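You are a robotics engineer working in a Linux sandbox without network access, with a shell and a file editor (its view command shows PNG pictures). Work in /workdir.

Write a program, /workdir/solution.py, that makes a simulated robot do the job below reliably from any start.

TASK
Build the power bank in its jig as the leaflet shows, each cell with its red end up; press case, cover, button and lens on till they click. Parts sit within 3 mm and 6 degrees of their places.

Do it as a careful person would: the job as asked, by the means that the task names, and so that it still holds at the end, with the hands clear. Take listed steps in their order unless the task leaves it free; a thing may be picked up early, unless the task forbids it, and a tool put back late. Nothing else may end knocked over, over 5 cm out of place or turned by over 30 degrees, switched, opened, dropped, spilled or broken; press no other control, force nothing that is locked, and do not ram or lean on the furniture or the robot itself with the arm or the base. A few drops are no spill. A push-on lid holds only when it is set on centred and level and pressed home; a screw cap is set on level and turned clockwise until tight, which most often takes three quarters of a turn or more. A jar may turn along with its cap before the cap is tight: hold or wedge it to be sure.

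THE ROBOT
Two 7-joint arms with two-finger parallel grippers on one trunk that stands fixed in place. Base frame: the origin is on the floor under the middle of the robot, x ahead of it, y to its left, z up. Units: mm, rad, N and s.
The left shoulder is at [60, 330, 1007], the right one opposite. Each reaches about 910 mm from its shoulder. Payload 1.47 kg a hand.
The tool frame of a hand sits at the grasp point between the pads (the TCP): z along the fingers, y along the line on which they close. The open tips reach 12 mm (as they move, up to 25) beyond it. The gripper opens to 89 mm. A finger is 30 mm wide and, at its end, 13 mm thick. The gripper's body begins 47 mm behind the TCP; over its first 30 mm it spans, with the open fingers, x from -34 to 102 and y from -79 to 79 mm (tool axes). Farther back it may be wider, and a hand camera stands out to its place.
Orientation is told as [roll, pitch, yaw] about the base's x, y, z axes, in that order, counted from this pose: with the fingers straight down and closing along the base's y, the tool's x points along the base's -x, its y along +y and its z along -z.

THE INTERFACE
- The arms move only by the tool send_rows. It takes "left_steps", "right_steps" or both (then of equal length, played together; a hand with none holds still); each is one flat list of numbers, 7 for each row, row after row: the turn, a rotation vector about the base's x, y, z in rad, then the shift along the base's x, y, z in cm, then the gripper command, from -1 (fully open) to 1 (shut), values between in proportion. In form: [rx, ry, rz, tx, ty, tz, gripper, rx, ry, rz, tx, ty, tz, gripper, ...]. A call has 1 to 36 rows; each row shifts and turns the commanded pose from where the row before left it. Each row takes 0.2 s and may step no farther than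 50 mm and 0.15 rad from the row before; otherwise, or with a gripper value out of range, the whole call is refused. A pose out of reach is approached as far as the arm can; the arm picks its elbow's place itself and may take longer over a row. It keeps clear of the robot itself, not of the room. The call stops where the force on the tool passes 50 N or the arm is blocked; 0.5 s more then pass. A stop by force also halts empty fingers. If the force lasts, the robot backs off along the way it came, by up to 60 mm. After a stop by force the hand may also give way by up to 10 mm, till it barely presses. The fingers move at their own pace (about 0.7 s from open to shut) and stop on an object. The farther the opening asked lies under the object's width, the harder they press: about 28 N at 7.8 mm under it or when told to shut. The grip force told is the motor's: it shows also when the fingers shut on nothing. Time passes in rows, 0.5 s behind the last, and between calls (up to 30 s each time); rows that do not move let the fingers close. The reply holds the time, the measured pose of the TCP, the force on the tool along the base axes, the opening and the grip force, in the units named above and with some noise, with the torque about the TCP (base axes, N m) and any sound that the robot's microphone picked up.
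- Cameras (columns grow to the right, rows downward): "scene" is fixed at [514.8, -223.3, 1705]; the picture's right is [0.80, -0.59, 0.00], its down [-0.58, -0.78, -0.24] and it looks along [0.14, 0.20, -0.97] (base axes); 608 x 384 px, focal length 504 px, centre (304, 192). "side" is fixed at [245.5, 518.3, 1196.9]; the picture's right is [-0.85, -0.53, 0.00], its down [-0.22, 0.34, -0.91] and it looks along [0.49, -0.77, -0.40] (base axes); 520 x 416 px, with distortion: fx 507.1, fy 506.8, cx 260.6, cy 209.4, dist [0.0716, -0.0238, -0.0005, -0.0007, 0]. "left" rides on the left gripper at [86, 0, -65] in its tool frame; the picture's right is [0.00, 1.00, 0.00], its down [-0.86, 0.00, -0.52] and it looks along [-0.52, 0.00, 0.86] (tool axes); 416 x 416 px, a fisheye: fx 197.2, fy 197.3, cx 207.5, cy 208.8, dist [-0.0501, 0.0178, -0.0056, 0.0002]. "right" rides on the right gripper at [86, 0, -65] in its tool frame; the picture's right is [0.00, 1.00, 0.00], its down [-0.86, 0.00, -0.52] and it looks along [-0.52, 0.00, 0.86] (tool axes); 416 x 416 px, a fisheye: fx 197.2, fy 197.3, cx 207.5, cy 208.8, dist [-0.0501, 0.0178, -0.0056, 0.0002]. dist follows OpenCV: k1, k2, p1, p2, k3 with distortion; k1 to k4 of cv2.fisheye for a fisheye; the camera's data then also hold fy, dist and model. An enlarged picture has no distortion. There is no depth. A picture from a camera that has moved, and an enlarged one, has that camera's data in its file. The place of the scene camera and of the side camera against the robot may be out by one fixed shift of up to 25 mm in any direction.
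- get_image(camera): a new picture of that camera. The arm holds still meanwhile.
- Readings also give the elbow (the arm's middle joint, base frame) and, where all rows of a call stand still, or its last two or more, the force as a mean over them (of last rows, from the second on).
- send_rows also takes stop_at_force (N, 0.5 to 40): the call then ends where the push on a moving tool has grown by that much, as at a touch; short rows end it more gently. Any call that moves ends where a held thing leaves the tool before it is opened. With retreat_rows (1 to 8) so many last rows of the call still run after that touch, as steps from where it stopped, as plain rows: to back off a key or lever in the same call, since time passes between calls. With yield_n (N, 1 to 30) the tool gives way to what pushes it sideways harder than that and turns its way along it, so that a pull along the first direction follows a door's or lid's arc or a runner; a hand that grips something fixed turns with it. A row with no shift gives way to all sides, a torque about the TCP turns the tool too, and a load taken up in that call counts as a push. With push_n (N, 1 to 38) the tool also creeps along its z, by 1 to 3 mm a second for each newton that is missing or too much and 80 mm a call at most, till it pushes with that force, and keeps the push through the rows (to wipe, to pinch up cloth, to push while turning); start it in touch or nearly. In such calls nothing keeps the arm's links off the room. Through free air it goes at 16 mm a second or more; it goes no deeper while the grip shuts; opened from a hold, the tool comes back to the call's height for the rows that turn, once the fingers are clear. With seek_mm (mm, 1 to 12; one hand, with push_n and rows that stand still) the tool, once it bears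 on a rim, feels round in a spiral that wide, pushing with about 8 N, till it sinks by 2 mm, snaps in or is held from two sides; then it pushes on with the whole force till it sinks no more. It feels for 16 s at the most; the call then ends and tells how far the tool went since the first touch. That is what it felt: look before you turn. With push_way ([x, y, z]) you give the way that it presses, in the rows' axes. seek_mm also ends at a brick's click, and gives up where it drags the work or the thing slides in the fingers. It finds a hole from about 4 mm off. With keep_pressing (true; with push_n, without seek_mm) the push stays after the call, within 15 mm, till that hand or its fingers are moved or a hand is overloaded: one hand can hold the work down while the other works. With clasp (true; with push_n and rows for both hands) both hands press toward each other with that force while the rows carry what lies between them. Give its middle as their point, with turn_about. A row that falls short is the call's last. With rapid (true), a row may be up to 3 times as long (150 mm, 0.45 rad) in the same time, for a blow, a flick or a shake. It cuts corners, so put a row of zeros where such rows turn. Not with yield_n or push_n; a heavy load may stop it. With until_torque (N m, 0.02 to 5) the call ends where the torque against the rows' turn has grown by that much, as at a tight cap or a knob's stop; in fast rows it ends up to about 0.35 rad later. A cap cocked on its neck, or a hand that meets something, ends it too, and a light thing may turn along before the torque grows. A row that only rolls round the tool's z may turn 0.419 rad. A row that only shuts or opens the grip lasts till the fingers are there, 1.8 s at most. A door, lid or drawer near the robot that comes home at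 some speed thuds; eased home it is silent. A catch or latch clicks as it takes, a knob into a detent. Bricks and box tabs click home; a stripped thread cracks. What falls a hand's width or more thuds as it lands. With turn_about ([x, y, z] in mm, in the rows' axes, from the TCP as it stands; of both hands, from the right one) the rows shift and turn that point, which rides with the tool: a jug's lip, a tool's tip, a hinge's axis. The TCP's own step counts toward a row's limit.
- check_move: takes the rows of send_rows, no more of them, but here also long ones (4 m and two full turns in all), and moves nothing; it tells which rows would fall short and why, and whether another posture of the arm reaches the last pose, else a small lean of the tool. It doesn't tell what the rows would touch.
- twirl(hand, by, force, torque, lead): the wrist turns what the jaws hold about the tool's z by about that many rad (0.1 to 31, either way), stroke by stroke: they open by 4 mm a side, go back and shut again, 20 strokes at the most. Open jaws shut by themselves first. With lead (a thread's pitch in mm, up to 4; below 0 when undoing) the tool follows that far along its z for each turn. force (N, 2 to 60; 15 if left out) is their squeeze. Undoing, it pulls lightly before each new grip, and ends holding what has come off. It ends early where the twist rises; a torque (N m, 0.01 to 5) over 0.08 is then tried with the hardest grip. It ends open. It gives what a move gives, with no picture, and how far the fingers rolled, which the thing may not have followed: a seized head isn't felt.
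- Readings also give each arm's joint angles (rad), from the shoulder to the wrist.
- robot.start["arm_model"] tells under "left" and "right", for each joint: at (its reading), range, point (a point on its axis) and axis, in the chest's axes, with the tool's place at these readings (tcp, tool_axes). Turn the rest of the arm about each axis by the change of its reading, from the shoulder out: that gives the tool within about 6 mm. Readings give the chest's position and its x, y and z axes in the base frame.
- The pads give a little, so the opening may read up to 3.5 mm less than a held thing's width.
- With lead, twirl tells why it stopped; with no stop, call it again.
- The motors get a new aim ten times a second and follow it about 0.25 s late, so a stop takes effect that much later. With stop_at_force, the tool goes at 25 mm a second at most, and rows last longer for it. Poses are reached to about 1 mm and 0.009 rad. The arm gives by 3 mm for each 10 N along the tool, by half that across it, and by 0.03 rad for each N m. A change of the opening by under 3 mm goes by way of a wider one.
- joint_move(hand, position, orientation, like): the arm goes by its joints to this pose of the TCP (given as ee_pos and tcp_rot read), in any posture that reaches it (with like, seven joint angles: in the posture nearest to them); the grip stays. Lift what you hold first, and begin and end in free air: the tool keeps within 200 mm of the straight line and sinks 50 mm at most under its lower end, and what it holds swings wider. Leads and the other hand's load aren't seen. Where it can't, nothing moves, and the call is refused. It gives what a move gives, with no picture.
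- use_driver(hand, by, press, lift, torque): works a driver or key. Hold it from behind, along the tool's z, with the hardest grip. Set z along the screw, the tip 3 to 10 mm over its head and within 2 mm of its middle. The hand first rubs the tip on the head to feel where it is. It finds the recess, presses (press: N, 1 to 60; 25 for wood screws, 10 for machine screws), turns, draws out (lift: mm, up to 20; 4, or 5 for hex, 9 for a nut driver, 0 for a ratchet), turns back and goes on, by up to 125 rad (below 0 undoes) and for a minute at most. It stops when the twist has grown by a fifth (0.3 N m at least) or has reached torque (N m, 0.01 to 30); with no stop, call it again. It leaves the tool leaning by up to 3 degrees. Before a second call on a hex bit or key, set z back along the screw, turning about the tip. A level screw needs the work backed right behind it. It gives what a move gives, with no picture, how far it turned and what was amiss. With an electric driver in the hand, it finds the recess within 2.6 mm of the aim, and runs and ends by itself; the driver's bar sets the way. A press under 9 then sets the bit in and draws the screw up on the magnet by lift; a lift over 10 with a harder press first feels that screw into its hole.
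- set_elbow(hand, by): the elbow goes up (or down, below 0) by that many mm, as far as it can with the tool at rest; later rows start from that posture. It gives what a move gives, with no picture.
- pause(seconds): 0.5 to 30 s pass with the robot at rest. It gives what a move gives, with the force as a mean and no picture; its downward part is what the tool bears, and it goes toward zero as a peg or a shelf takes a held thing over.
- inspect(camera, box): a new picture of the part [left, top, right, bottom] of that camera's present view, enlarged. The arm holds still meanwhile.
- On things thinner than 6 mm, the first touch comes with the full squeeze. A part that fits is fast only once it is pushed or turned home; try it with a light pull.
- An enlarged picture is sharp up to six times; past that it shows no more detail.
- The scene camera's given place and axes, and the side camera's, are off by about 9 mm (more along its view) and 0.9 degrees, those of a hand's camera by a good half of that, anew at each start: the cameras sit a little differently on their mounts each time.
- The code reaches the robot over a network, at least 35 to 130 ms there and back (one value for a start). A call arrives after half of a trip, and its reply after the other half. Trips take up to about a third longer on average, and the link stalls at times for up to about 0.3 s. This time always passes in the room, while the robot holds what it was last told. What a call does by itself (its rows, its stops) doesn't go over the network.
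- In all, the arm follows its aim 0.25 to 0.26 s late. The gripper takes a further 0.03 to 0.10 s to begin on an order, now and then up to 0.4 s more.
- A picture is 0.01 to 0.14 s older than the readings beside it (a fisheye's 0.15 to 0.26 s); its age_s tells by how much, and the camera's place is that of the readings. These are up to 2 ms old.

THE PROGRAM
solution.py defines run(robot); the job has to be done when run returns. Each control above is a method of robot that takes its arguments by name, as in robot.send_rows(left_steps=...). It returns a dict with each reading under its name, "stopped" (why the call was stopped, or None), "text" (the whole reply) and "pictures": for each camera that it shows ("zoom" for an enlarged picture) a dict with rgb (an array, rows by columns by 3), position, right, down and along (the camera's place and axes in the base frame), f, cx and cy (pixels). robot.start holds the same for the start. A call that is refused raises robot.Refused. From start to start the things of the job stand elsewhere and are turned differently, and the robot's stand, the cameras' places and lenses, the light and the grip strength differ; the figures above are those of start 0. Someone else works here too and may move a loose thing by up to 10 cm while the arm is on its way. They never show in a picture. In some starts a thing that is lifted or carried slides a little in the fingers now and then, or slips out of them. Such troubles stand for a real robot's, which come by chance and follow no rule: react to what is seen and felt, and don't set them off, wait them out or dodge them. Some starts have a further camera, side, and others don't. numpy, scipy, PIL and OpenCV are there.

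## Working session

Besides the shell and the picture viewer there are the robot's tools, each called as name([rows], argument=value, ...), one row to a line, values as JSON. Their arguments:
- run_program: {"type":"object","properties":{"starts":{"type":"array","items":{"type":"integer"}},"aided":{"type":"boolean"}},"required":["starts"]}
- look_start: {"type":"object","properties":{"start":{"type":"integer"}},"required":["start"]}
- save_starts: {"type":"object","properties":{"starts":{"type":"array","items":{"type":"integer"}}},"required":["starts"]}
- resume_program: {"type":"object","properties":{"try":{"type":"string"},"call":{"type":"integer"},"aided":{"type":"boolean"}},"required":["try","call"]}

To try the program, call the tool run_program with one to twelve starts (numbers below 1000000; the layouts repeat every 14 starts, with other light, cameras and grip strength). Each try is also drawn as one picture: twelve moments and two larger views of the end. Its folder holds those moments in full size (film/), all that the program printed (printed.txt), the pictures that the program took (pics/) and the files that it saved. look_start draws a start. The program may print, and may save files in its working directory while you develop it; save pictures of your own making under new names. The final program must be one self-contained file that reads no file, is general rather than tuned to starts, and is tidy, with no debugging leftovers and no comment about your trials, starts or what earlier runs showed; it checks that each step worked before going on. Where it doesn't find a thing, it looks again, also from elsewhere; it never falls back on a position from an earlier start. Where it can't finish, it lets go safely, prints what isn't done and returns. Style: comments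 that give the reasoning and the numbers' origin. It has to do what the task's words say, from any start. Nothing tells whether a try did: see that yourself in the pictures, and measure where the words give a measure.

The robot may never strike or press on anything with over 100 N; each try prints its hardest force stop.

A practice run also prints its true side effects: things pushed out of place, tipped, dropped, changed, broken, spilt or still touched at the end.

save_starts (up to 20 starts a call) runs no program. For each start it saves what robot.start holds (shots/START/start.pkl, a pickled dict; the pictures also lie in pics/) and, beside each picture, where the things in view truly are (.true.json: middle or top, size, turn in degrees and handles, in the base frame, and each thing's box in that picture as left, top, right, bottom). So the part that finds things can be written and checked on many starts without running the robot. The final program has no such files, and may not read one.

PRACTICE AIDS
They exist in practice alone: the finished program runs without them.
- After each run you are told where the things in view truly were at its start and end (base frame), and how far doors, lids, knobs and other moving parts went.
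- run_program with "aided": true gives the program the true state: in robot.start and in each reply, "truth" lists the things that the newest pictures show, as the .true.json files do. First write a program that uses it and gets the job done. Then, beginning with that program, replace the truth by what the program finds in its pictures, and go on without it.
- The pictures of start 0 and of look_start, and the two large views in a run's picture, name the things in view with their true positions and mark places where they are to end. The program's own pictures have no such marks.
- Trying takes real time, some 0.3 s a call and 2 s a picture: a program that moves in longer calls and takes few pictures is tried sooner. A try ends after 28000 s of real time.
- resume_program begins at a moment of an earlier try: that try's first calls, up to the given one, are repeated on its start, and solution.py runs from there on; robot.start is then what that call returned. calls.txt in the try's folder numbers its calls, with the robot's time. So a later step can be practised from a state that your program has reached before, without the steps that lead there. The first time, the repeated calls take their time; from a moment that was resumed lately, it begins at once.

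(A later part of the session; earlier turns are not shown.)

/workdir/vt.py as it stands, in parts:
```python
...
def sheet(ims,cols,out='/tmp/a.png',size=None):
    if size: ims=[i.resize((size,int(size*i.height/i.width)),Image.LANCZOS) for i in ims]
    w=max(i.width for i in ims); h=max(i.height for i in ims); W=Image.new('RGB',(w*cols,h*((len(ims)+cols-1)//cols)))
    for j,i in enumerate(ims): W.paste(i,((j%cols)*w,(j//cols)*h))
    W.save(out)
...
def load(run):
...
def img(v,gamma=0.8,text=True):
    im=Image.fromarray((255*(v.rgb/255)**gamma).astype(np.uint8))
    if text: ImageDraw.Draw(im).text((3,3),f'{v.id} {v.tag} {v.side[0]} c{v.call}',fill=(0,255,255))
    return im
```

run_program(starts=[0,1,3,4,8,10])

```text
start 0: the program ran to its end; ended at 258 s after 142 calls; force stops 0; side effects: none; picture: runs/024_start0/film.png
truly, at the start (base frame, mm): blue contact plate middle [573.0, 61.0, 745.0], turned -84.0 degrees; grey cell spacer middle [593.0, -289.0, 748.0], turned -92.0 degrees; round cell middle [707.0, -58.0, 773.0], turned -87.0 degrees; round cell middle [710.0, -108.0, 773.0], turned -87.0 degrees; round cell middle [712.0, -157.0, 773.0], turned -87.0 degrees; round cell middle [715.0, -207.0, 773.0], turned -87.0 degrees; round cell middle [659.0, -60.0, 773.0], turned -87.0 degrees; round cell middle [662.0, -110.0, 773.0], turned -87.0 degrees; round cell middle [665.0, -160.0, 773.0], turned -87.0 degrees; round cell middle [667.0, -210.0, 773.0], turned -87.0 degrees; black cell spacer middle [672.0, 61.0, 747.0], turned -107.0 degrees; red contact plate middle [663.0, -306.0, 745.0], turned -85.0 degrees; insulating plate middle [743.0, 60.0, 745.0], turned -90.0 degrees; power board middle [825.0,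 23.0, 742.0], turned -112.0 degrees; orange case middle [738.0, -300.0, 774.0], turned -94.0 degrees; top cover middle [777.0, -152.0, 740.0], turned -95.0 degrees
truly, at the end (base frame, mm): blue contact plate middle [592.0, -118.0, 750.0], turned -89.0 degrees; grey cell spacer middle [592.0, -118.0, 762.0], turned -90.0 degrees; round cell middle [707.0, -58.0, 773.0], turned -87.0 degrees; round cell middle [710.0, -108.0, 773.0], turned -87.0 degrees; round cell middle [712.0, -157.0, 773.0], turned -87.0 degrees; round cell middle [715.0, -207.0, 773.0], turned -87.0 degrees; round cell middle [659.0, -60.0, 773.0], turned -87.0 degrees; round cell middle [662.0, -110.0, 773.0], turned -87.0 degrees; round cell middle [665.0, -160.0, 773.0], turned -87.0 degrees; round cell middle [581.0, -151.0, 783.0], turned -76.0 degrees; black cell spacer middle [672.0, 61.0, 747.0], turned -107.0 degrees; red contact plate middle [663.0, -306.0, 745.0], turned -85.0 degrees; insulating plate middle [743.0, 60.0, 745.0], turned -90.0 degrees; power board middle [825.0, 23.0, 742.0], turned -112.0 degrees; orange case middle [738.0, -300.0, 774.0], turned -94.0 degrees; top cover middle [777.0, -152.0, 740.0], turned -95.0 degrees
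right camera: 64 sightings agree to 0.05 mm
left camera: 61 sightings agree to 0.07 mm
== 0 blue contact plate  call 67 t 141 view 20
  plan left cost 0 w 45 depth 4.5 tilt 0 572.57 60.43 746.37|r0.2 p0.1 y96.1
  closed 44.7 8.6 [-0.2  0.6  0.2] off [-0.6   0.57  0.4 ]
  in hand q 1.00 [0.24 0.53 0.64] [ 3.09 -0.42 -0.13] 44.7 8.2
  check q 1.00 [0.4  0.18 0.01] [-0.22 -0.67  0.69] z over mat 13.2
== 1 grey cell spacer  call 93 t 181 view 24
  plan right cost 0.0 w 46 depth 10 tilt 0 593.12 -288.88 759.31|r-0.0 p-0.0 y88.3
  closed 45.5 16.3 [-0.4 -0.8 -0.1] off [ 0.51 -0.02 -0.42]
  in hand q 0.54 [ 0.81 -0.24 -1.16] [-0.38  0.78 -0.03] 45.5 16.2
  set (0, 0) release -5.2 at [ 0.51  1.35 -1.87] [-1.7 -0.8  3.6]
  check q 0.62 [ 1.37 -0.3  -0.15] [-0.12 -0.74 -0.01] z over mat 35.1
== 2 cell  call 121 t 226 view 28
  plan right cost 0.0 w 18.3 depth 9 tilt 0 666.87 -209.51 806.55|r0.0 p0.0 y0.0
  closed 18.6 19.2 [ 0.2 -0.3 -0.1] off [ 0.5   0.3  -0.28]
  in hand q 1.00 [-0.36 -0.03 -0.17] [ 0. -0.  0.] 18.6 19.4
  set (0, 0) release 10.5 at [ 0.89  0.49 10.77] [-0.3 -3.4 -0.3]
  check q 0.30 [0.27 0.65 0.67] [-0.  0. -0.] z over mat 79.2
Traceback (most recent call last):
  File "solution.py", line 1265, in run
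    builder.steps()
    ~~~~~~~~~~~~~^^
  File "solution.py", line 1239, in steps
    self.install(Seat(CELL, grey @ shift(*at, 43.2), 22, self.mat + 79))
    ~~~~~~~~~~~~^^^^^^^^^^^^^^^^^^^^^^^^^^^^^^^^^^^^^^^^^^^^^^^^^^^^^^^^
  File "solution.py", line 1158, in install
    self.check(hold, seat)
    ~~~~~~~~~~^^^^^^^^^^^^
  File "solution.py", line 1190, in check
    raise Failure(f'the {shape.name} does not sit in its place')
<run_path>.Failure: the cell does not sit in its place
Stopped: the cell does not sit in its place. Not done: cell, black cell spacer, red contact plate, insulating plate, power board, orange case, top cover, button, lens.

start 1: the program ran to its end; ended at 870 s after 534 calls; force stops 0; side effects: none; picture: runs/024_start1/film.png
truly, at the start (base frame, mm): blue contact plate middle [559.0, 64.0, 744.0], turned -87.0 degrees; grey cell spacer middle [583.0, -298.0, 748.0], turned -91.0 degrees; round cell middle [700.0, -51.0, 773.0], turned -91.0 degrees; round cell middle [699.0, -101.0, 773.0], turned -91.0 degrees; round cell middle [698.0, -151.0, 773.0], turned -91.0 degrees; round cell middle [697.0, -201.0, 773.0], turned -91.0 degrees; round cell middle [652.0, -50.0, 773.0], turned -91.0 degrees; round cell middle [651.0, -100.0, 773.0], turned -91.0 degrees; round cell middle [650.0, -150.0, 773.0], turned -91.0 degrees; round cell middle [649.0, -200.0, 773.0], turned -91.0 degrees; black cell spacer middle [671.0, 62.0, 747.0], turned -80.0 degrees; red contact plate middle [664.0, -297.0, 745.0], turned -98.0 degrees; insulating plate middle [754.0, 66.0, 745.0], turned -92.0 degrees; power board middle [774.0, -39.0, 742.0], turned -82.0 degrees; orange case middle [750.0, -298.0, 774.0], turned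 -91.0 degrees; top cover middle [820.0, -183.0, 740.0], turned -81.0 degrees
truly, at the end (base frame, mm): blue contact plate middle [592.0, -118.0, 750.0], turned -90.0 degrees; grey cell spacer middle [592.0, -118.0, 761.0], turned -90.0 degrees; round cell middle [603.0, -86.0, 783.0], turned -95.0 degrees; round cell middle [603.0, -107.0, 783.0], turned -95.0 degrees; round cell middle [603.0, -129.0, 783.0], turned -96.0 degrees; round cell middle [581.0, -86.0, 783.0], turned -92.0 degrees; round cell middle [603.0, -150.0, 783.0], turned -86.0 degrees; round cell middle [581.0, -107.0, 783.0], turned -95.0 degrees; round cell middle [581.0, -129.0, 783.0], turned -92.0 degrees; round cell middle [581.0, -150.0, 783.0], turned -95.0 degrees; black cell spacer middle [592.0, -118.0, 815.0], turned -90.0 degrees; red contact plate middle [592.0, -118.0, 817.0], turned -90.0 degrees; insulating plate middle [592.0, -118.0, 819.0], turned -90.0 degrees; power board middle [592.0, -119.0, 825.0], turned -89.0 degrees; orange case middle [592.0, -118.0, 794.0], turned -90.0 degrees; top cover middle [592.0, -118.0, 831.0], turned -90.0 degrees
 hand q 0.85 [-0.17 -0.35 -0.5 ] [-0.25 -0.48  0.08] 34.9 16.1
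  set (0, 0) release -6.3 at [-0.59  0.15 -0.41] [-1.2 -0.4  3.3]
  check q 0.93 [ 0.13 -0.24  0.51] [ 0.51 -1.03  1.42] z over mat 85.3
== 14 orange case  call 415 t 685 view 75
  plan right cost 0.0 w 53 depth 18 tilt 0 749.89 -298.06 810.93|r0.0 p0.0 y89.1
  closed 52.7 27.2 [0.  0.2 0.8] off [-0.57  0.53  0.08]
  in hand q 0.86 [-0.26  0.74 -0.06] [ 0.06 -0.04 -0.04] 52.7 27.4
   [call 434 t=719.0 send_rows] heard: snap {'heard': 'snap'}
  set (0, 0) release -9.0 at [0.4  0.26 0.31] [-1.9  0.3  2.5]
  check q 1.00 [ 0.43 -0.46  0.5 ] [-0.08 -0.26 -0.11] z over mat 94.7
== 15 top cover  call 439 t 725 view 79
  plan right cost 30.0 w 73.6 depth 2.3 tilt 30 820.37 -182.73 742.89|r0.1 p0.1 y-81.1
  closed 73.5 10.9 [1.1 1.  3. ] off [1.64 0.1  0.16]
  in hand q 0.91 [ 0.13  0.62 -0.82] [ 0.91 -0.69  0.03] 73.5 10.1
  set (0, 0) release -9.0 at [ 0.13 -0.05  2.28] [-0.4 -0.6  0.9]
  in hand q 0.92 [-0.01 -0.18  0.45] [ 3.22 -0.27 -0.01] 73.5 10.1
   [call 465 t=763.3 send_rows] heard: snap {'heard': 'snap'}
  set (0, 0) release -9.0 at [-0.31 -0.03 -0.01] [-3.3 -0.4  5.1]
  check q 0.90 [-0.05  0.33  0.96] [-0.38 -0.19 -0.03] z over mat 97.4
== 16 button  call 470 t 769 view 84
  plan right cost 5.0 w 12.6 depth 3.8 tilt 5 571.46 -29.39 743.94|r-0.0 p-0.0 y-0.0
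  closed 13.3 16.1 [0.1 0.5 0.2] off [-0.63 -0.01 -1.19]
  in hand q 0.50 [-0.37 -2.57  0.01] [-0.01 -0.   -0.  ] 13.3 16.1
  set (0, 0) release -9.0 at [ 0.22 -0.01  1.4 ] [-2.1 -1.7  5.2]
  push 8 [0.92 0.19 1.5 ] [-2.4 -0.5  7.9]
  push 13 [0.92 0.29 1.4 ] [-3.5 -1.5 12.8]
the right arm fell short by 10 mm; trying again
Traceback (most recent call last):
  File "solution.py", line 1265, in run
    builder.steps()
    ~~~~~~~~~~~~~^^
  File "solution.py", line 1251, in steps
    self.install(Seat(shape, top, 3, snaps=True))
    ~~~~~~~~~~~~^^^^^^^^^^^^^^^^^^^^^^^^^^^^^^^^^
  File "solution.py", line 1147, in install
    view = self.locate(thing) if attempt or shape is not CELL else None
           ~~~~~~~~~~~^^^^^^^
  File "solution.py", line 927, in locate
    self.refind(thing)
    ~~~~~~~~~~~^^^^^^^
  File "solution.py", line 932, in refind
    self.survey([thing.shape], thing.place)
    ~~~~~~~~~~~^^^^^^^^^^^^^^^^^^^^^^^^^^^^
  File "solution.py", line 887, in survey
    raise Failure('not found: ' + ', '.join(shape.name for shape in shapes))
<run_path>.Failure: not found: button
Stopped: not found: button. Not done: button, lens.

start 3: the program ran to its end; ended at 866 s after 517 calls; force stops 0; side effects: none; picture: runs/024_start3/film.png
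truly, at the start (base frame, mm): blue contact plate middle [564.0, 64.0, 745.0], turned -84.0 degrees; grey cell spacer middle [575.0, -303.0, 748.0], turned -90.0 degrees; round cell middle [708.0, -30.0, 773.0], turned -82.0 degrees; round cell middle [715.0, -79.0, 773.0], turned -82.0 degrees; round cell middle [722.0, -129.0, 773.0], turned -82.0 degrees; round cell middle [730.0, -178.0, 773.0], turned -82.0 degrees; round cell middle [660.0, -37.0, 773.0], turned -82.0 degrees; round cell middle [668.0, -86.0, 773.0], turned -82.0 degrees; round cell middle [675.0, -136.0, 773.0], turned -82.0 degrees; round cell middle [682.0, -185.0, 773.0], turned -82.0 degrees; black cell spacer middle [640.0, 68.0, 747.0], turned -97.0 degrees; red contact plate middle [660.0, -303.0, 745.0], turned -90.0 degrees; insulating plate middle [756.0, 68.0, 745.0], turned -97.0 degrees; power board middle [834.0, -58.0, 749.0], turned -98.0 degrees; orange case middle [729.0, -296.0, 774.0], turned -97.0 degrees; top cover middle [825.0, -224.0, 740.0], turned -109.0 degrees
truly, at the end (base frame, mm): blue contact plate middle [592.0, -118.0, 750.0], turned -90.0 degrees; grey cell spacer middle [592.0, -118.0, 761.0], turned -90.0 degrees; round cell middle [604.0, -86.0, 783.0], turned -79.0 degrees; round cell middle [603.0, -107.0, 783.0], turned -86.0 degrees; round cell middle [603.0, -129.0, 783.0], turned -87.0 degrees; round cell middle [603.0, -150.0, 783.0], turned -81.0 degrees; round cell middle [582.0, -85.0, 783.0], turned -78.0 degrees; round cell middle [581.0, -107.0, 783.0], turned -79.0 degrees; round cell middle [581.0, -129.0, 783.0], turned -81.0 degrees; round cell middle [581.0, -150.0, 783.0], turned -81.0 degrees; black cell spacer middle [593.0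, -118.0, 815.0], turned -90.0 degrees; red contact plate middle [593.0, -118.0, 817.0], turned -89.0 degrees; insulating plate middle [593.0, -118.0, 819.0], turned -89.0 degrees; power board middle [593.0, -118.0, 825.0], turned -89.0 degrees; orange case middle [592.0, -118.0, 794.0], turned -90.0 degrees; top cover middle [592.0, -118.0, 831.0], turned -90.0 degrees
and q 0.86 [ 0.45 -0.12  0.23] [ 0.16 -0.34  0.04] 52.6 27.6
  set (0, 0) release -9.0 at [ 1.09 -0.66 59.99] [-0.7 -1.4  0.1]
  in hand q 0.84 [-0.04  0.03  0.06] [ 0.   -0.14  0.02] 52.6 27.4
  set (0, 0) release -9.0 at [-0.14 -1.31 58.24] [ 0.2  0.3 -0.2]
  in hand q 0.85 [0.1 0.  0.1] [ 0.09 -0.19  0.06] 52.6 28.0
   [call 420 t=719.8 send_rows] heard: snap {'heard': 'snap'}
  set (0.9, 0) release -9.0 at [-1.04  0.27  0.44] [-1.9  0.3  0.1]
  check q 1.00 [-0.21  0.3   0.55] [-0.04 -0.09  0.13] z over mat 94.7
== 15 top cover  call 425 t 726 view 81
  plan right cost 30.0 w 73.6 depth 2.3 tilt 30 824.89 -224.17 742.79|r-0.0 p-0.0 y-108.9
  closed 73.5 10.8 [0.6 0.7 0.6] off [ 0.79 -1.09  0.67]
  in hand q 0.86 [0.77 0.82 0.15] [ 0.99 -0.74  0.63] 73.5 10.7
  set (0, 0) release -9.0 at [0.1  0.16 2.68] [-1.3 -1.   0.3]
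  in hand q 0.86 [0.13 0.01 0.08] [ 0.19  0.44 -0.18] 73.5 10.6
   [call 453 t=770.3 send_rows] heard: snap {'heard': 'snap'}
  set (0, 0) release -9.0 at [-0.3  -0.31  0.45] [-3.  -0.1  5.1]
  check q 0.96 [0.25 0.25 0.79] [-0.28 -0.39  0.06] z over mat 97.2
== 16 button  call 458 t 776 view 86
  plan right cost 0.0 w 12.6 depth 3.8 tilt 0 591.15 -20.40 744.03|r-0.0 p-0.0 y0.0
  closed 13.2 16.0 [ 0.  -1.3 -0.2] off [-0.32 -0.16  0.38]
  in hand q 0.72 [ 0.05 -2.09  0.01] [-0.01 -0.   -0.  ] 13.2 16.2
  set (0, 0) release -9.0 at [0.73 0.1  0.86] [-1.6 -1.7  5.1]
  push 8 [ 1.13 -0.6  -0.14] [-1.6 -1.4  6.2]
   [call 477 t=811.5 send_rows] heard: snap {'heard': 'snap'}
  push 13 [ 1.23 -0.6  -0.14] [-3.9 -3.6 12.6]
   [call 478 t=812.9 send_rows] heard: pop {'heard': 'pop'}
the right arm fell short by 10 mm; trying again
Traceback (most recent call last):
  File "solution.py", line 1265, in run
    builder.steps()
    ~~~~~~~~~~~~~^^
  File "solution.py", line 1251, in steps
    self.install(Seat(shape, top, 3, snaps=True))
    ~~~~~~~~~~~~^^^^^^^^^^^^^^^^^^^^^^^^^^^^^^^^^
  File "solution.py", line 1147, in install
    view = self.locate(thing) if attempt or shape is not CELL else None
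           ~~~~~~~~~~~^^^^^^^
  File "solution.py", line 927, in locate
    self.refind(thing)
    ~~~~~~~~~~~^^^^^^^
  File "solution.py", line 932, in refind
    self.survey([thing.shape], thing.place)
    ~~~~~~~~~~~^^^^^^^^^^^^^^^^^^^^^^^^^^^^
  File "solution.py", line 887, in survey
    raise Failure('not found: ' + ', '.join(shape.name for shape in shapes))
<run_path>.Failure: not found: button
Stopped: not found: button. Not done: button, lens.

start 4: the program ran to its end; ended at 1323 s after 738 calls; force stops 0; side effects: none; picture: runs/024_start4/film.png
truly, at the start (base frame, mm): blue contact plate middle [563.0, 61.0, 745.0], turned -87.0 degrees; grey cell spacer middle [590.0, -295.0, 748.0], turned -92.0 degrees; round cell middle [710.0, -35.0, 773.0], turned -77.0 degrees; round cell middle [721.0, -84.0, 773.0], turned -77.0 degrees; round cell middle [732.0, -133.0, 773.0], turned -77.0 degrees; round cell middle [743.0, -182.0, 773.0], turned -77.0 degrees; round cell middle [663.0, -46.0, 773.0], turned -77.0 degrees; round cell middle [674.0, -95.0, 773.0], turned -77.0 degrees; round cell middle [685.0, -144.0, 773.0], turned -77.0 degrees; round cell middle [696.0, -192.0, 773.0], turned -77.0 degrees; black cell spacer middle [676.0, 55.0, 747.0], turned -81.0 degrees; red contact plate middle [660.0, -303.0, 745.0], turned -90.0 degrees; insulating plate middle [754.0, 69.0, 745.0], turned -97.0 degrees; power board middle [818.0, 8.0, 746.0], turned -89.0 degrees; orange case middle [731.0, -284.0, 774.0], turned -87.0 degrees; top cover middle [839.0, -167.0, 740.0], turned -91.0 degrees
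truly, at the end (base frame, mm): blue contact plate middle [592.0, -119.0, 750.0], turned -91.0 degrees; grey cell spacer middle [592.0, -119.0, 761.0], turned -90.0 degrees; round cell middle [603.0, -86.0, 783.0], turned -78.0 degrees; round cell middle [603.0, -108.0, 783.0], turned -78.0 degrees; round cell middle [603.0, -129.0, 783.0], turned -75.0 degrees; round cell middle [604.0, -151.0, 783.0], turned -79.0 degrees; round cell middle [582.0, -86.0, 783.0], turned -75.0 degrees; round cell middle [582.0, -108.0, 783.0], turned -78.0 degrees; round cell middle [582.0, -129.0, 783.0], turned -74.0 degrees; round cell middle [582.0, -151.0, 783.0], turned -79.0 degrees; black cell spacer middle [593.0, -119.0, 815.0], turned -90.0 degrees; red contact plate middle [593.0, -119.0, 817.0], turned -90.0 degrees; insulating plate middle [593.0, -119.0, 819.0], turned -90.0 degrees; power board middle [593.0, -119.0, 825.0], turned -90.0 degrees; orange case middle [795.0, -284.0, 774.0], turned -74.0 degrees; top cover middle [839.0, -167.0, 740.0], turned -91.0 degrees
.0 at [-0.03  0.46 14.07] [ 0.1 -0.7  0.7]
  in hand q 1.00 [ 0.   -0.01 -0.05] [0.   0.03 0.02] 2.8 25.4
  set (-0.9, 0) release -9.0 at [ 0.26  0.27 14.1 ] [-0.3  0.3  0. ]
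  in hand q 1.00 [ 0.03 -0.02  0.03] [-0.03 -0.04 -0.03] 2.8 24.8
  set (0, 0.9) release -9.0 at [-0.1  -0.   14.06] [-0.2 -0.5 -0.1]
  in hand q 1.00 [-0.03  0.02 -0.01] [0.02 0.05 0.02] 2.8 24.9
  set (0, -0.9) release -9.0 at [ 0.57  0.68 14.02] [-0.5  0.3  0.2]
  in hand q 1.00 [-0.   -0.02 -0.  ] [ 0.   -0.04 -0.01] 2.8 25.7
  set (0, 0) release -9.0 at [ 0.5   0.57 14.04] [-0.3  0.2  0.4]
the orange case would not go into its place; trying again
  in hand q 0.88 [ 0.15 -0.11  0.18] [ 0.04 -0.24 -0.17] 2.8 25.1
  set (0, 0) release -9.0 at [-0.1   0.81  1.16] [ 0.2 -1.  -0.2]
  plan right cost 45 w 3.2 depth 16 tilt 5 795.26 -283.03 811.71|r0.1 p0.0 y105.5
  closed 2.5 24.5 [-0.2 -0.3  0. ] off [0.48 0.5  0.42]
  in hand q 1.00 [ 0.34 -0.91  0.23] [-0.04 -0.63  0.09] 2.5 24.8
  set (0, 0) release -9.0 at [ 0.97  0.3  14.03] [ 0.2  0.3 -0.4]
  in hand q 1.00 [-0.    0.02  0.03] [ 0.05 -0.02 -0.02] 2.5 24.8
  set (0, 0) release -9.0 at [ 0.67  0.29 13.68] [-0.3 -0.9  0.2]
  in hand q 1.00 [ 0.04 -0.08  0.04] [-0.02 -0.1  -0.05] 2.5 25.1
  set (0.9, 0) release -9.0 at [-0.02 -0.18 14.11] [0.1 0.1 1.6]
  in hand q 1.00 [-0.04  0.04 -0.04] [0.03 0.08 0.04] 2.5 26.5
  set (-0.9, 0) release -9.0 at [ 0.31  0.39 14.  ] [ 0.6 -0.4  0. ]
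  in hand q 1.00 [ 0.01  0.01 -0.02] [ 0.01 -0.03  0.  ] 2.5 25.4
  set (0, 0.9) release -9.0 at [-0.3  -0.01 13.7 ] [-0.2 -0.1  0.1]
  in hand q 1.00 [-0.   -0.03  0.02] [-0.01  0.   -0.01] 2.5 25.1
  set (0, -0.9) release -9.0 at [ 0.63  0.48 14.03] [-0.2 -0.3  0.9]
  in hand q 1.00 [-0.01 -0.01 -0.01] [ 0.   -0.05 -0.  ] 2.5 25.4
  set (0, 0) release -9.0 at [ 0.34 -0.13 13.86] [-0.2  0.4  0.1]
the orange case would not go into its place; trying again
  in hand q 0.86 [ 0.14 -0.08  0.1 ] [ 0.01 -0.14 -0.12] 2.5 24.8
  set (0, 0) release -9.0 at [0.35 0.01 0.97] [ 0.6 -1.  -0.6]
Traceback (most recent call last):
  File "solution.py", line 1265, in run
    builder.steps()
    ~~~~~~~~~~~~~^^
  File "solution.py", line 1246, in steps
    case = self.install(Seat(CASE, pins @ shift(z=14.8), 74, snaps=True))
  File "solution.py", line 1169, in install
    raise Failure(f'the {shape.name} could not be put in')
<run_path>.Failure: the orange case could not be put in
Stopped: the orange case could not be put in. Not done: orange case, top cover, button, lens.

start 8: the program ran to its end; ended at 805 s after 499 calls; force stops 0; side effects: none; picture: runs/024_start8/film.png
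truly, at the start (base frame, mm): blue contact plate middle [565.0, 61.0, 745.0], turned -92.0 degrees; grey cell spacer middle [586.0, -291.0, 748.0], turned -82.0 degrees; round cell middle [700.0, -59.0, 773.0], turned -81.0 degrees; round cell middle [708.0, -109.0, 773.0], turned -81.0 degrees; round cell middle [716.0, -158.0, 773.0], turned -81.0 degrees; round cell middle [723.0, -208.0, 773.0], turned -81.0 degrees; round cell middle [652.0, -67.0, 773.0], turned -81.0 degrees; round cell middle [660.0, -116.0, 773.0], turned -81.0 degrees; round cell middle [668.0, -166.0, 773.0], turned -81.0 degrees; round cell middle [676.0, -215.0, 773.0], turned -81.0 degrees; black cell spacer middle [650.0, 33.0, 747.0], turned -95.0 degrees; red contact plate middle [675.0, -301.0, 744.0], turned -90.0 degrees; insulating plate middle [774.0, 57.0, 742.0], turned -101.0 degrees; power board middle [786.0, -59.0, 742.0], turned -90.0 degrees; orange case middle [755.0, -303.0, 774.0], turned -90.0 degrees; top cover middle [800.0, -168.0, 740.0], turned -90.0 degrees
truly, at the end (base frame, mm): blue contact plate middle [592.0, -118.0, 750.0], turned -91.0 degrees; grey cell spacer middle [592.0, -118.0, 761.0], turned -90.0 degrees; round cell middle [603.0, -86.0, 783.0], turned -88.0 degrees; round cell middle [603.0, -107.0, 783.0], turned -80.0 degrees; round cell middle [603.0, -129.0, 783.0], turned -78.0 degrees; round cell middle [603.0, -150.0, 783.0], turned -80.0 degrees; round cell middle [582.0, -86.0, 783.0], turned -78.0 degrees; round cell middle [582.0, -107.0, 783.0], turned -85.0 degrees; round cell middle [582.0, -129.0, 783.0], turned -87.0 degrees; round cell middle [582.0, -150.0, 783.0], turned -79.0 degrees; black cell spacer middle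 [592.0, -118.0, 815.0], turned -90.0 degrees; red contact plate middle [592.0, -118.0, 817.0], turned -91.0 degrees; insulating plate middle [592.0, -118.0, 819.0], turned -90.0 degrees; power board middle [593.0, -118.0, 825.0], turned -90.0 degrees; orange case middle [592.0, -118.0, 794.0], turned -90.0 degrees; top cover middle [592.0, -118.0, 832.0], turned -90.0 degrees
743.47|r11.6 p-0.2 y79.2
  closed 86.2 7.6 [-0.2 -0.4 -0.3] off [0.44 0.44 0.1 ]
  in hand q 1.00 [ 0.53 -0.52  0.57] [ 0.06 -0.29  0.05] 86.2 6.9
  set (0, 0) release 2.2 at [0.33 0.27 3.07] [0.5 0.8 0.1]
  check q 0.98 [0.47 0.24 0.21] [ 0.31 -0.25 -0.16] z over mat 83.2
== 13 power board  call 379 t 607 view 69
  plan right cost 15.0 w 35 depth 6 tilt 15 786.06 -58.83 738.59|r0.4 p0.1 y-89.6
  closed 34.7 13.9 [ 0.2 -0.6  0.4] off [-0.26 -0.1   0.86]
  in hand q 0.93 [ 0.24 -0.27 -0.69] [-0.73  0.63 -0.24] 34.7 13.4
  set (0, 0) release -6.8 at [ 1.07  0.37 -0.02] [-1.8 -0.9  4.1]
  check q 0.93 [-0.01  0.51  0.07] [2.   0.1  0.14] z over mat 84.9
== 14 orange case  call 404 t 646 view 73
  plan right cost 0.0 w 53 depth 18 tilt 0 754.80 -303.26 811.01|r0.0 p-0.0 y90.0
  closed 53.1 22.7 [ 0.2 -0.4 -0.4] off [-0.83 -0.34 -1.81]
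  in hand q 0.81 [-0.14  1.09  0.59] [-0.53  0.19 -0.01] 53.1 22.3
   [call 423 t=680.8 send_rows] heard: snap {'heard': 'snap'}
  set (0, 0) release -9.0 at [-0.69 -0.38  0.95] [0.1 0.3 3. ]
  check q 1.00 [0.08 0.33 0.49] [-0.01  0.03  0.13] z over mat 94.7
== 15 top cover  call 428 t 687 view 77
  plan right cost 30.0 w 73.6 depth 2.3 tilt 30 800.11 -168.45 742.86|r0.1 p-0.1 y-90.3
  closed 73.4 8.4 [2.  0.  1.2] off [ 0.33  0.45 -0.21]
  in hand q 0.91 [-0.35  0.24 -0.46] [ 0.91 -0.76  0.41] 73.4 8.0
  set (0, 0) release -9.0 at [0.37 0.34 2.89] [-0.9  0.3  0. ]
  in hand q 0.92 [-0.   -0.04  0.62] [ 3.01 -0.26 -0.02] 73.4 8.3
  set (0, 0) release -9.0 at [ 0.29 -0.06  1.33] [-2.   0.   5.5]
  push 8 [0.69 0.04 0.83] [-3.5 -0.3  7.1]
  push 13 [0.99 0.04 0.43] [-7. -2. 14.]
the right arm fell short by 7 mm; trying again
Traceback (most recent call last):
  File "solution.py", line 1265, in run
    builder.steps()
    ~~~~~~~~~~~~~^^
  File "solution.py", line 1248, in steps
    cover = self.install(Seat(COVER, case @ shift(z=2.2), 4, snaps=True))
  File "solution.py", line 1147, in install
    view = self.locate(thing) if attempt or shape is not CELL else None
           ~~~~~~~~~~~^^^^^^^
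  File "solution.py", line 927, in locate
    self.refind(thing)
    ~~~~~~~~~~~^^^^^^^
  File "solution.py", line 932, in refind
    self.survey([thing.shape], thing.place)
    ~~~~~~~~~~~^^^^^^^^^^^^^^^^^^^^^^^^^^^^
  File "solution.py", line 887, in survey
    raise Failure('not found: ' + ', '.join(shape.name for shape in shapes))
<run_path>.Failure: not found: top cover
Stopped: not found: top cover. Not done: top cover, button, lens.

start 10: the program ran to its end; ended at 851 s after 507 calls; force stops 0; side effects: none; picture: runs/024_start10/film.png
truly, at the start (base frame, mm): blue contact plate middle [564.0, 64.0, 745.0], turned -104.0 degrees; grey cell spacer middle [579.0, -292.0, 748.0], turned -81.0 degrees; round cell middle [713.0, -49.0, 773.0], turned -82.0 degrees; round cell middle [720.0, -99.0, 773.0], turned -82.0 degrees; round cell middle [727.0, -148.0, 773.0], turned -82.0 degrees; round cell middle [734.0, -198.0, 773.0], turned -82.0 degrees; round cell middle [666.0, -56.0, 773.0], turned -82.0 degrees; round cell middle [673.0, -106.0, 773.0], turned -82.0 degrees; round cell middle [680.0, -155.0, 773.0], turned -82.0 degrees; round cell middle [687.0, -205.0, 773.0], turned -82.0 degrees; black cell spacer middle [656.0, 61.0, 747.0], turned -81.0 degrees; red contact plate middle [658.0, -299.0, 745.0], turned -89.0 degrees; insulating plate middle [748.0, 63.0, 745.0], turned -95.0 degrees; power board middle [819.0, 40.0, 742.0], turned -80.0 degrees; orange case middle [761.0, -293.0, 774.0], turned -90.0 degrees; top cover middle [830.0, -136.0, 740.0], turned -99.0 degrees
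truly, at the end (base frame, mm): blue contact plate middle [592.0, -118.0, 750.0], turned -90.0 degrees; grey cell spacer middle [593.0, -118.0, 761.0], turned -90.0 degrees; round cell middle [603.0, -85.0, 783.0], turned -78.0 degrees; round cell middle [603.0, -107.0, 783.0], turned -81.0 degrees; round cell middle [604.0, -129.0, 783.0], turned -81.0 degrees; round cell middle [604.0, -150.0, 783.0], turned -78.0 degrees; round cell middle [582.0, -86.0, 783.0], turned -81.0 degrees; round cell middle [582.0, -107.0, 783.0], turned -88.0 degrees; round cell middle [582.0, -129.0, 783.0], turned -88.0 degrees; round cell middle [582.0, -150.0, 783.0], turned -81.0 degrees; black cell spacer middle [593.0, -118.0, 815.0], turned -90.0 degrees; red contact plate middle [593.0, -118.0, 817.0], turned -89.0 degrees; insulating plate middle [593.0, -118.0, 819.0], turned -89.0 degrees; power board middle [593.0, -118.0, 825.0], turned -89.0 degrees; orange case middle [592.0, -118.0, 794.0], turned -90.0 degrees; top cover middle [592.0, -118.0, 831.0], turned -90.0 degrees
: 'snap'}
  set (0, 0) release -9.0 at [0.27 0.57 0.71] [-2.3 -0.4  1.9]
  check q 1.00 [-0.    0.18  0.8 ] [ 0.11 -0.08 -0.05] z over mat 95.0
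== 15 top cover  call 409 t 688 view 77
  plan right cost 30.0 w 73.6 depth 2.3 tilt 30 830.35 -135.72 742.99|r0.1 p-0.0 y-99.2
  closed 74.1 8.2 [1.  0.6 3. ] off [ 1.48 -0.34 -0.22]
  in hand q 0.85 [ 0.48  0.86 -0.61] [-0.14  0.21 -0.26] 74.1 7.7
  set (0, 0) release -9.0 at [-0.27  0.23  3.56] [-0.9 -0.3  0.3]
  in hand q 0.88 [0.   0.06 0.05] [-0.32  0.04  0.01] 74.1 8.5
   [call 439 t=733.0 send_rows] heard: snap {'heard': 'snap'}
  set (0, 0) release -9.0 at [-0.2  -0.09  0.84] [-1.5 -1.3  5.2]
  check q 0.98 [ 0.32 -0.21  1.15] [-0.35 -0.13  0.08] z over mat 97.5
== 16 button  call 446 t 743 view 82
  plan right cost 5.0 w 12.6 depth 3.8 tilt 5 542.14 -46.87 744.15|r0.0 p-0.0 y-0.0
  closed 13.3 13.1 [0.9 0.5 0.3] off [-0.23 -0.29  0.08]
  in hand q 0.83 [ 0.55 -0.83  0.01] [-0.   -0.01 -0.  ] 13.3 12.6
   [call 462 t=785.2 send_rows] heard: snap {'heard': 'snap'}
  set (0, 0) release -9.0 at [ 0.44 -0.05  0.89] [ 1.1 -0.3  1.2]
  check q 0.84 [0.12 0.73 1.78] [ 0. -0. -0.] z over mat 102.7
== 17 lens  call 467 t 791 view 86
  plan right cost 0.0 w 18 depth 4.6 tilt 0 555.39 -210.47 745.02|r-0.0 p-0.0 y0.0
  closed 18.1 11.4 [-0.2  0.1 -0.2] off [ 0.32  0.8  -0.75]
  in hand q 1.00 [0.12 0.34 0.05] [ 0.03  0.01 -0.  ] 18.1 10.3
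  set (0, 0) release -9.0 at [0.27 0.27 5.45] [-0.1 -1.1  0.8]
  in hand q 1.00 [ 0.03 -0.1   0.03] [ 0.02  0.01 -0.  ] 18.1 11.9
  set (0, 0) release -9.0 at [0.3  0.27 6.18] [-0.1  0.5  0.8]
  in hand q 1.00 [-0.04  0.05  0.05] [ 0.03  0.01 -0.  ] 18.1 11.4
   [call 498 t=837.7 send_rows] heard: pop {'heard': 'pop'}
   [call 499 t=839.7 send_rows] heard: snap {'heard': 'snap'}
  set (0.9, 0) release -9.0 at [-0.93  0.41  1.23] [-0.9  0.4 -1.1]
  check q 0.78 [-0.17 -6.63 23.14] [ 0.02 -0.    0.  ] z over mat 124.8
Traceback (most recent call last):
  File "solution.py", line 1265, in run
    builder.steps()
    ~~~~~~~~~~~~~^^
  File "solution.py", line 1251, in steps
    self.install(Seat(shape, top, 3, snaps=True))
    ~~~~~~~~~~~~^^^^^^^^^^^^^^^^^^^^^^^^^^^^^^^^^
  File "solution.py", line 1158, in install
    self.check(hold, seat)
    ~~~~~~~~~~^^^^^^^^^^^^
  File "solution.py", line 1190, in check
    raise Failure(f'the {shape.name} does not sit in its place')
<run_path>.Failure: the lens does not sit in its place
Stopped: the lens does not sit in its place. Not done: lens.
```

```bash
cd /workdir; for s in 1 3 8; do grep -B4 -A3 -n "" runs/024_start$s/moves.txt | awk '{print}' >/dev/null; done; sed -n '/^48[5-9] /,/^49[5-6] /p' runs/024_start1/moves.txt | cut -c1-120; echo; sed -n '/^47[3-9] /,/^48[1-3] /p' runs/024_start3/moves.txt | cut -c1-120 | head -12; echo;  sed -n '/^45[0-9] /,/^46[1-3] /p' runs/024_start8/moves.txt | cut -c1-120 | head -14; grep -n "^==\|trying\|flatten" runs/024_start4/printed.txt | head -40
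```

```text
487 797.7 right to [ 581.78 -119.69  863.6 ] err [-0.08 -0.21 -1.3 ] rot 0.01 w 13.3 F [ 0.  -0.4 -0.3] str 490 q [0.253
488 799.5 right to [ 581.78 -119.69  858.6 ] err [ 0.12 -0.11  1.5 ] rot 0.01 w 13.3 F [-0.9 -0.1  3.1] str 489 q [0.253
489 800.5 right to [ 581.78 -119.69  856.6 ] err [ 0.22 -0.01  3.4 ] rot 0.11 w 13.3 F [-2.1 -1.7  5.2] str 488 q [0.253
493 808.1 right to [ 581.78 -119.69  875.8 ] err [-0.18 -0.61 -9.5 ] rot 0.31 w 19.9 F [ 0.9  0.1 -0.7] str 492 q [0.253
495 810.0 right to [ 581.6  -120.3   874.95] err [1.1  0.2  0.15] rot 0.00 w 24.7 F [-0.3  0.2  0.9] str 491 q [0.251, 0

473 803.9 right to [ 581.97 -128.5   864.24] err [-0.27  0.1  -0.44] rot 0.02 w 13.2 F [0.2 0.4 0.3] str 495 q [0.41, 0.
474 805.7 right to [ 581.97 -128.5   859.24] err [0.43 0.2  1.36] rot 0.17 w 13.2 F [-0.1 -1.5  1.8] str 494 q [0.408, 0
475 807.0 right to [ 581.97 -128.5   857.24] err [0.73 0.1  2.86] rot 0.33 w 13.2 F [-1.6 -1.7  5.1] str 494 q [0.408, 0
479 814.6 right to [ 581.97 -128.5   874.9 ] err [-0.67 -0.   -9.5 ] rot 0.12 w 19.2 F [-0.2  0.7  0.8] str 497 q [0.405
481 816.6 right to [ 581.3  -128.5   873.83] err [-0.3   0.8   0.77] rot 0.00 w 23.9 F [-1.1 -0.1  0.3] str 496 q [0.407

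451 722.3 right to [ 586.41 -129.64  858.77] err [ 0.99 -1.06  0.73] rot 0.47 w 73.4 F [ 0.3 -0.6 -0.2] str 394 q [1.1, 
452 723.3 right to [ 585.89 -129.07  858.9 ] err [ 0.71 -0.13  0.8 ] rot 0.32 w 73.4 F [ 0.8  0.  -1.3] str 394 q [1.105
453 725.2 right to [ 586.41 -129.64  853.77] err [ 0.39 -0.06  1.43] rot 0.37 w 73.4 F [-1.7  1.1  2.6] str 393 q [1.089
454 726.4 right to [ 586.41 -129.64  850.77] err [ 0.29 -0.06  3.33] rot 0.40 w 73.4 F [-2.   0.   5.5] str 393 q [1.082
458 734.4 right to [ 586.41 -129.64  867.5 ] err [ 0.29  0.34 -7.  ] rot 0.12 w 80.4 F [-0.5  0.  -1.1] str 395 q [1.087
460 736.2 right to [ 586.7  -129.3   868.84] err [ 0.3  -0.9  -1.14] rot 0.06 w 85.3 F [-1.3  0.   0.5] str 396 q [1.101
461 738.3 right to [ 550.57 -123.59  919.33] err [-0.97  1.59 -0.93] rot 0.41 w 85.3 F [-0.2 -0.3  0.1] str 438 q [1.047
3:== 0 blue contact plate  call 86 t 187 view 26
8:== 1 grey cell spacer  call 107 t 225 view 30
14:== 2 cell  call 131 t 264 view 34
20:== 3 cell  call 148 t 289 view 37
26:== 4 cell  call 165 t 316 view 40
32:== 5 cell  call 185 t 345 view 43
38:== 6 cell  call 204 t 375 view 46
44:== 7 cell  call 222 t 403 view 49
50:== 8 cell  call 243 t 433 view 52
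56:== 9 cell  call 260 t 462 view 55
62:== 10 black cell spacer  call 285 t 501 view 60
68:== 11 red contact plate  call 312 t 545 view 64
74:== 12 insulating plate  call 336 t 585 view 68
80:== 13 power board  call 363 t 629 view 72
86:== 14 orange case  call 386 t 664 view 76
103:the orange case would not go into its place; trying again
122:the orange case would not go into its place; trying again
141:the orange case would not go into its place; trying again
145:the orange case is not where it was seen; trying again
162:the orange case would not go into its place; trying again
181:the orange case would not go into its place; trying again
```

```bash
cd /workdir && python3 - <<'E'
from vt import *
ims=[]
for run,ids in (('24.0',[29,30]),('24.1',[85,86,87]),('24.3',[88,89]),('24.8',[80,81]),('24.10',[84,88,89,90,91]),('24.4',[])):
    V=load(run)
    for i in ids:
        if i<len(V):
            im=img(V[i]); ImageDraw.Draw(im).text((3,16),run,fill=(255,255,0)); ims.append(im)
sheet(ims,4)
E
```

```text
(no output)
```

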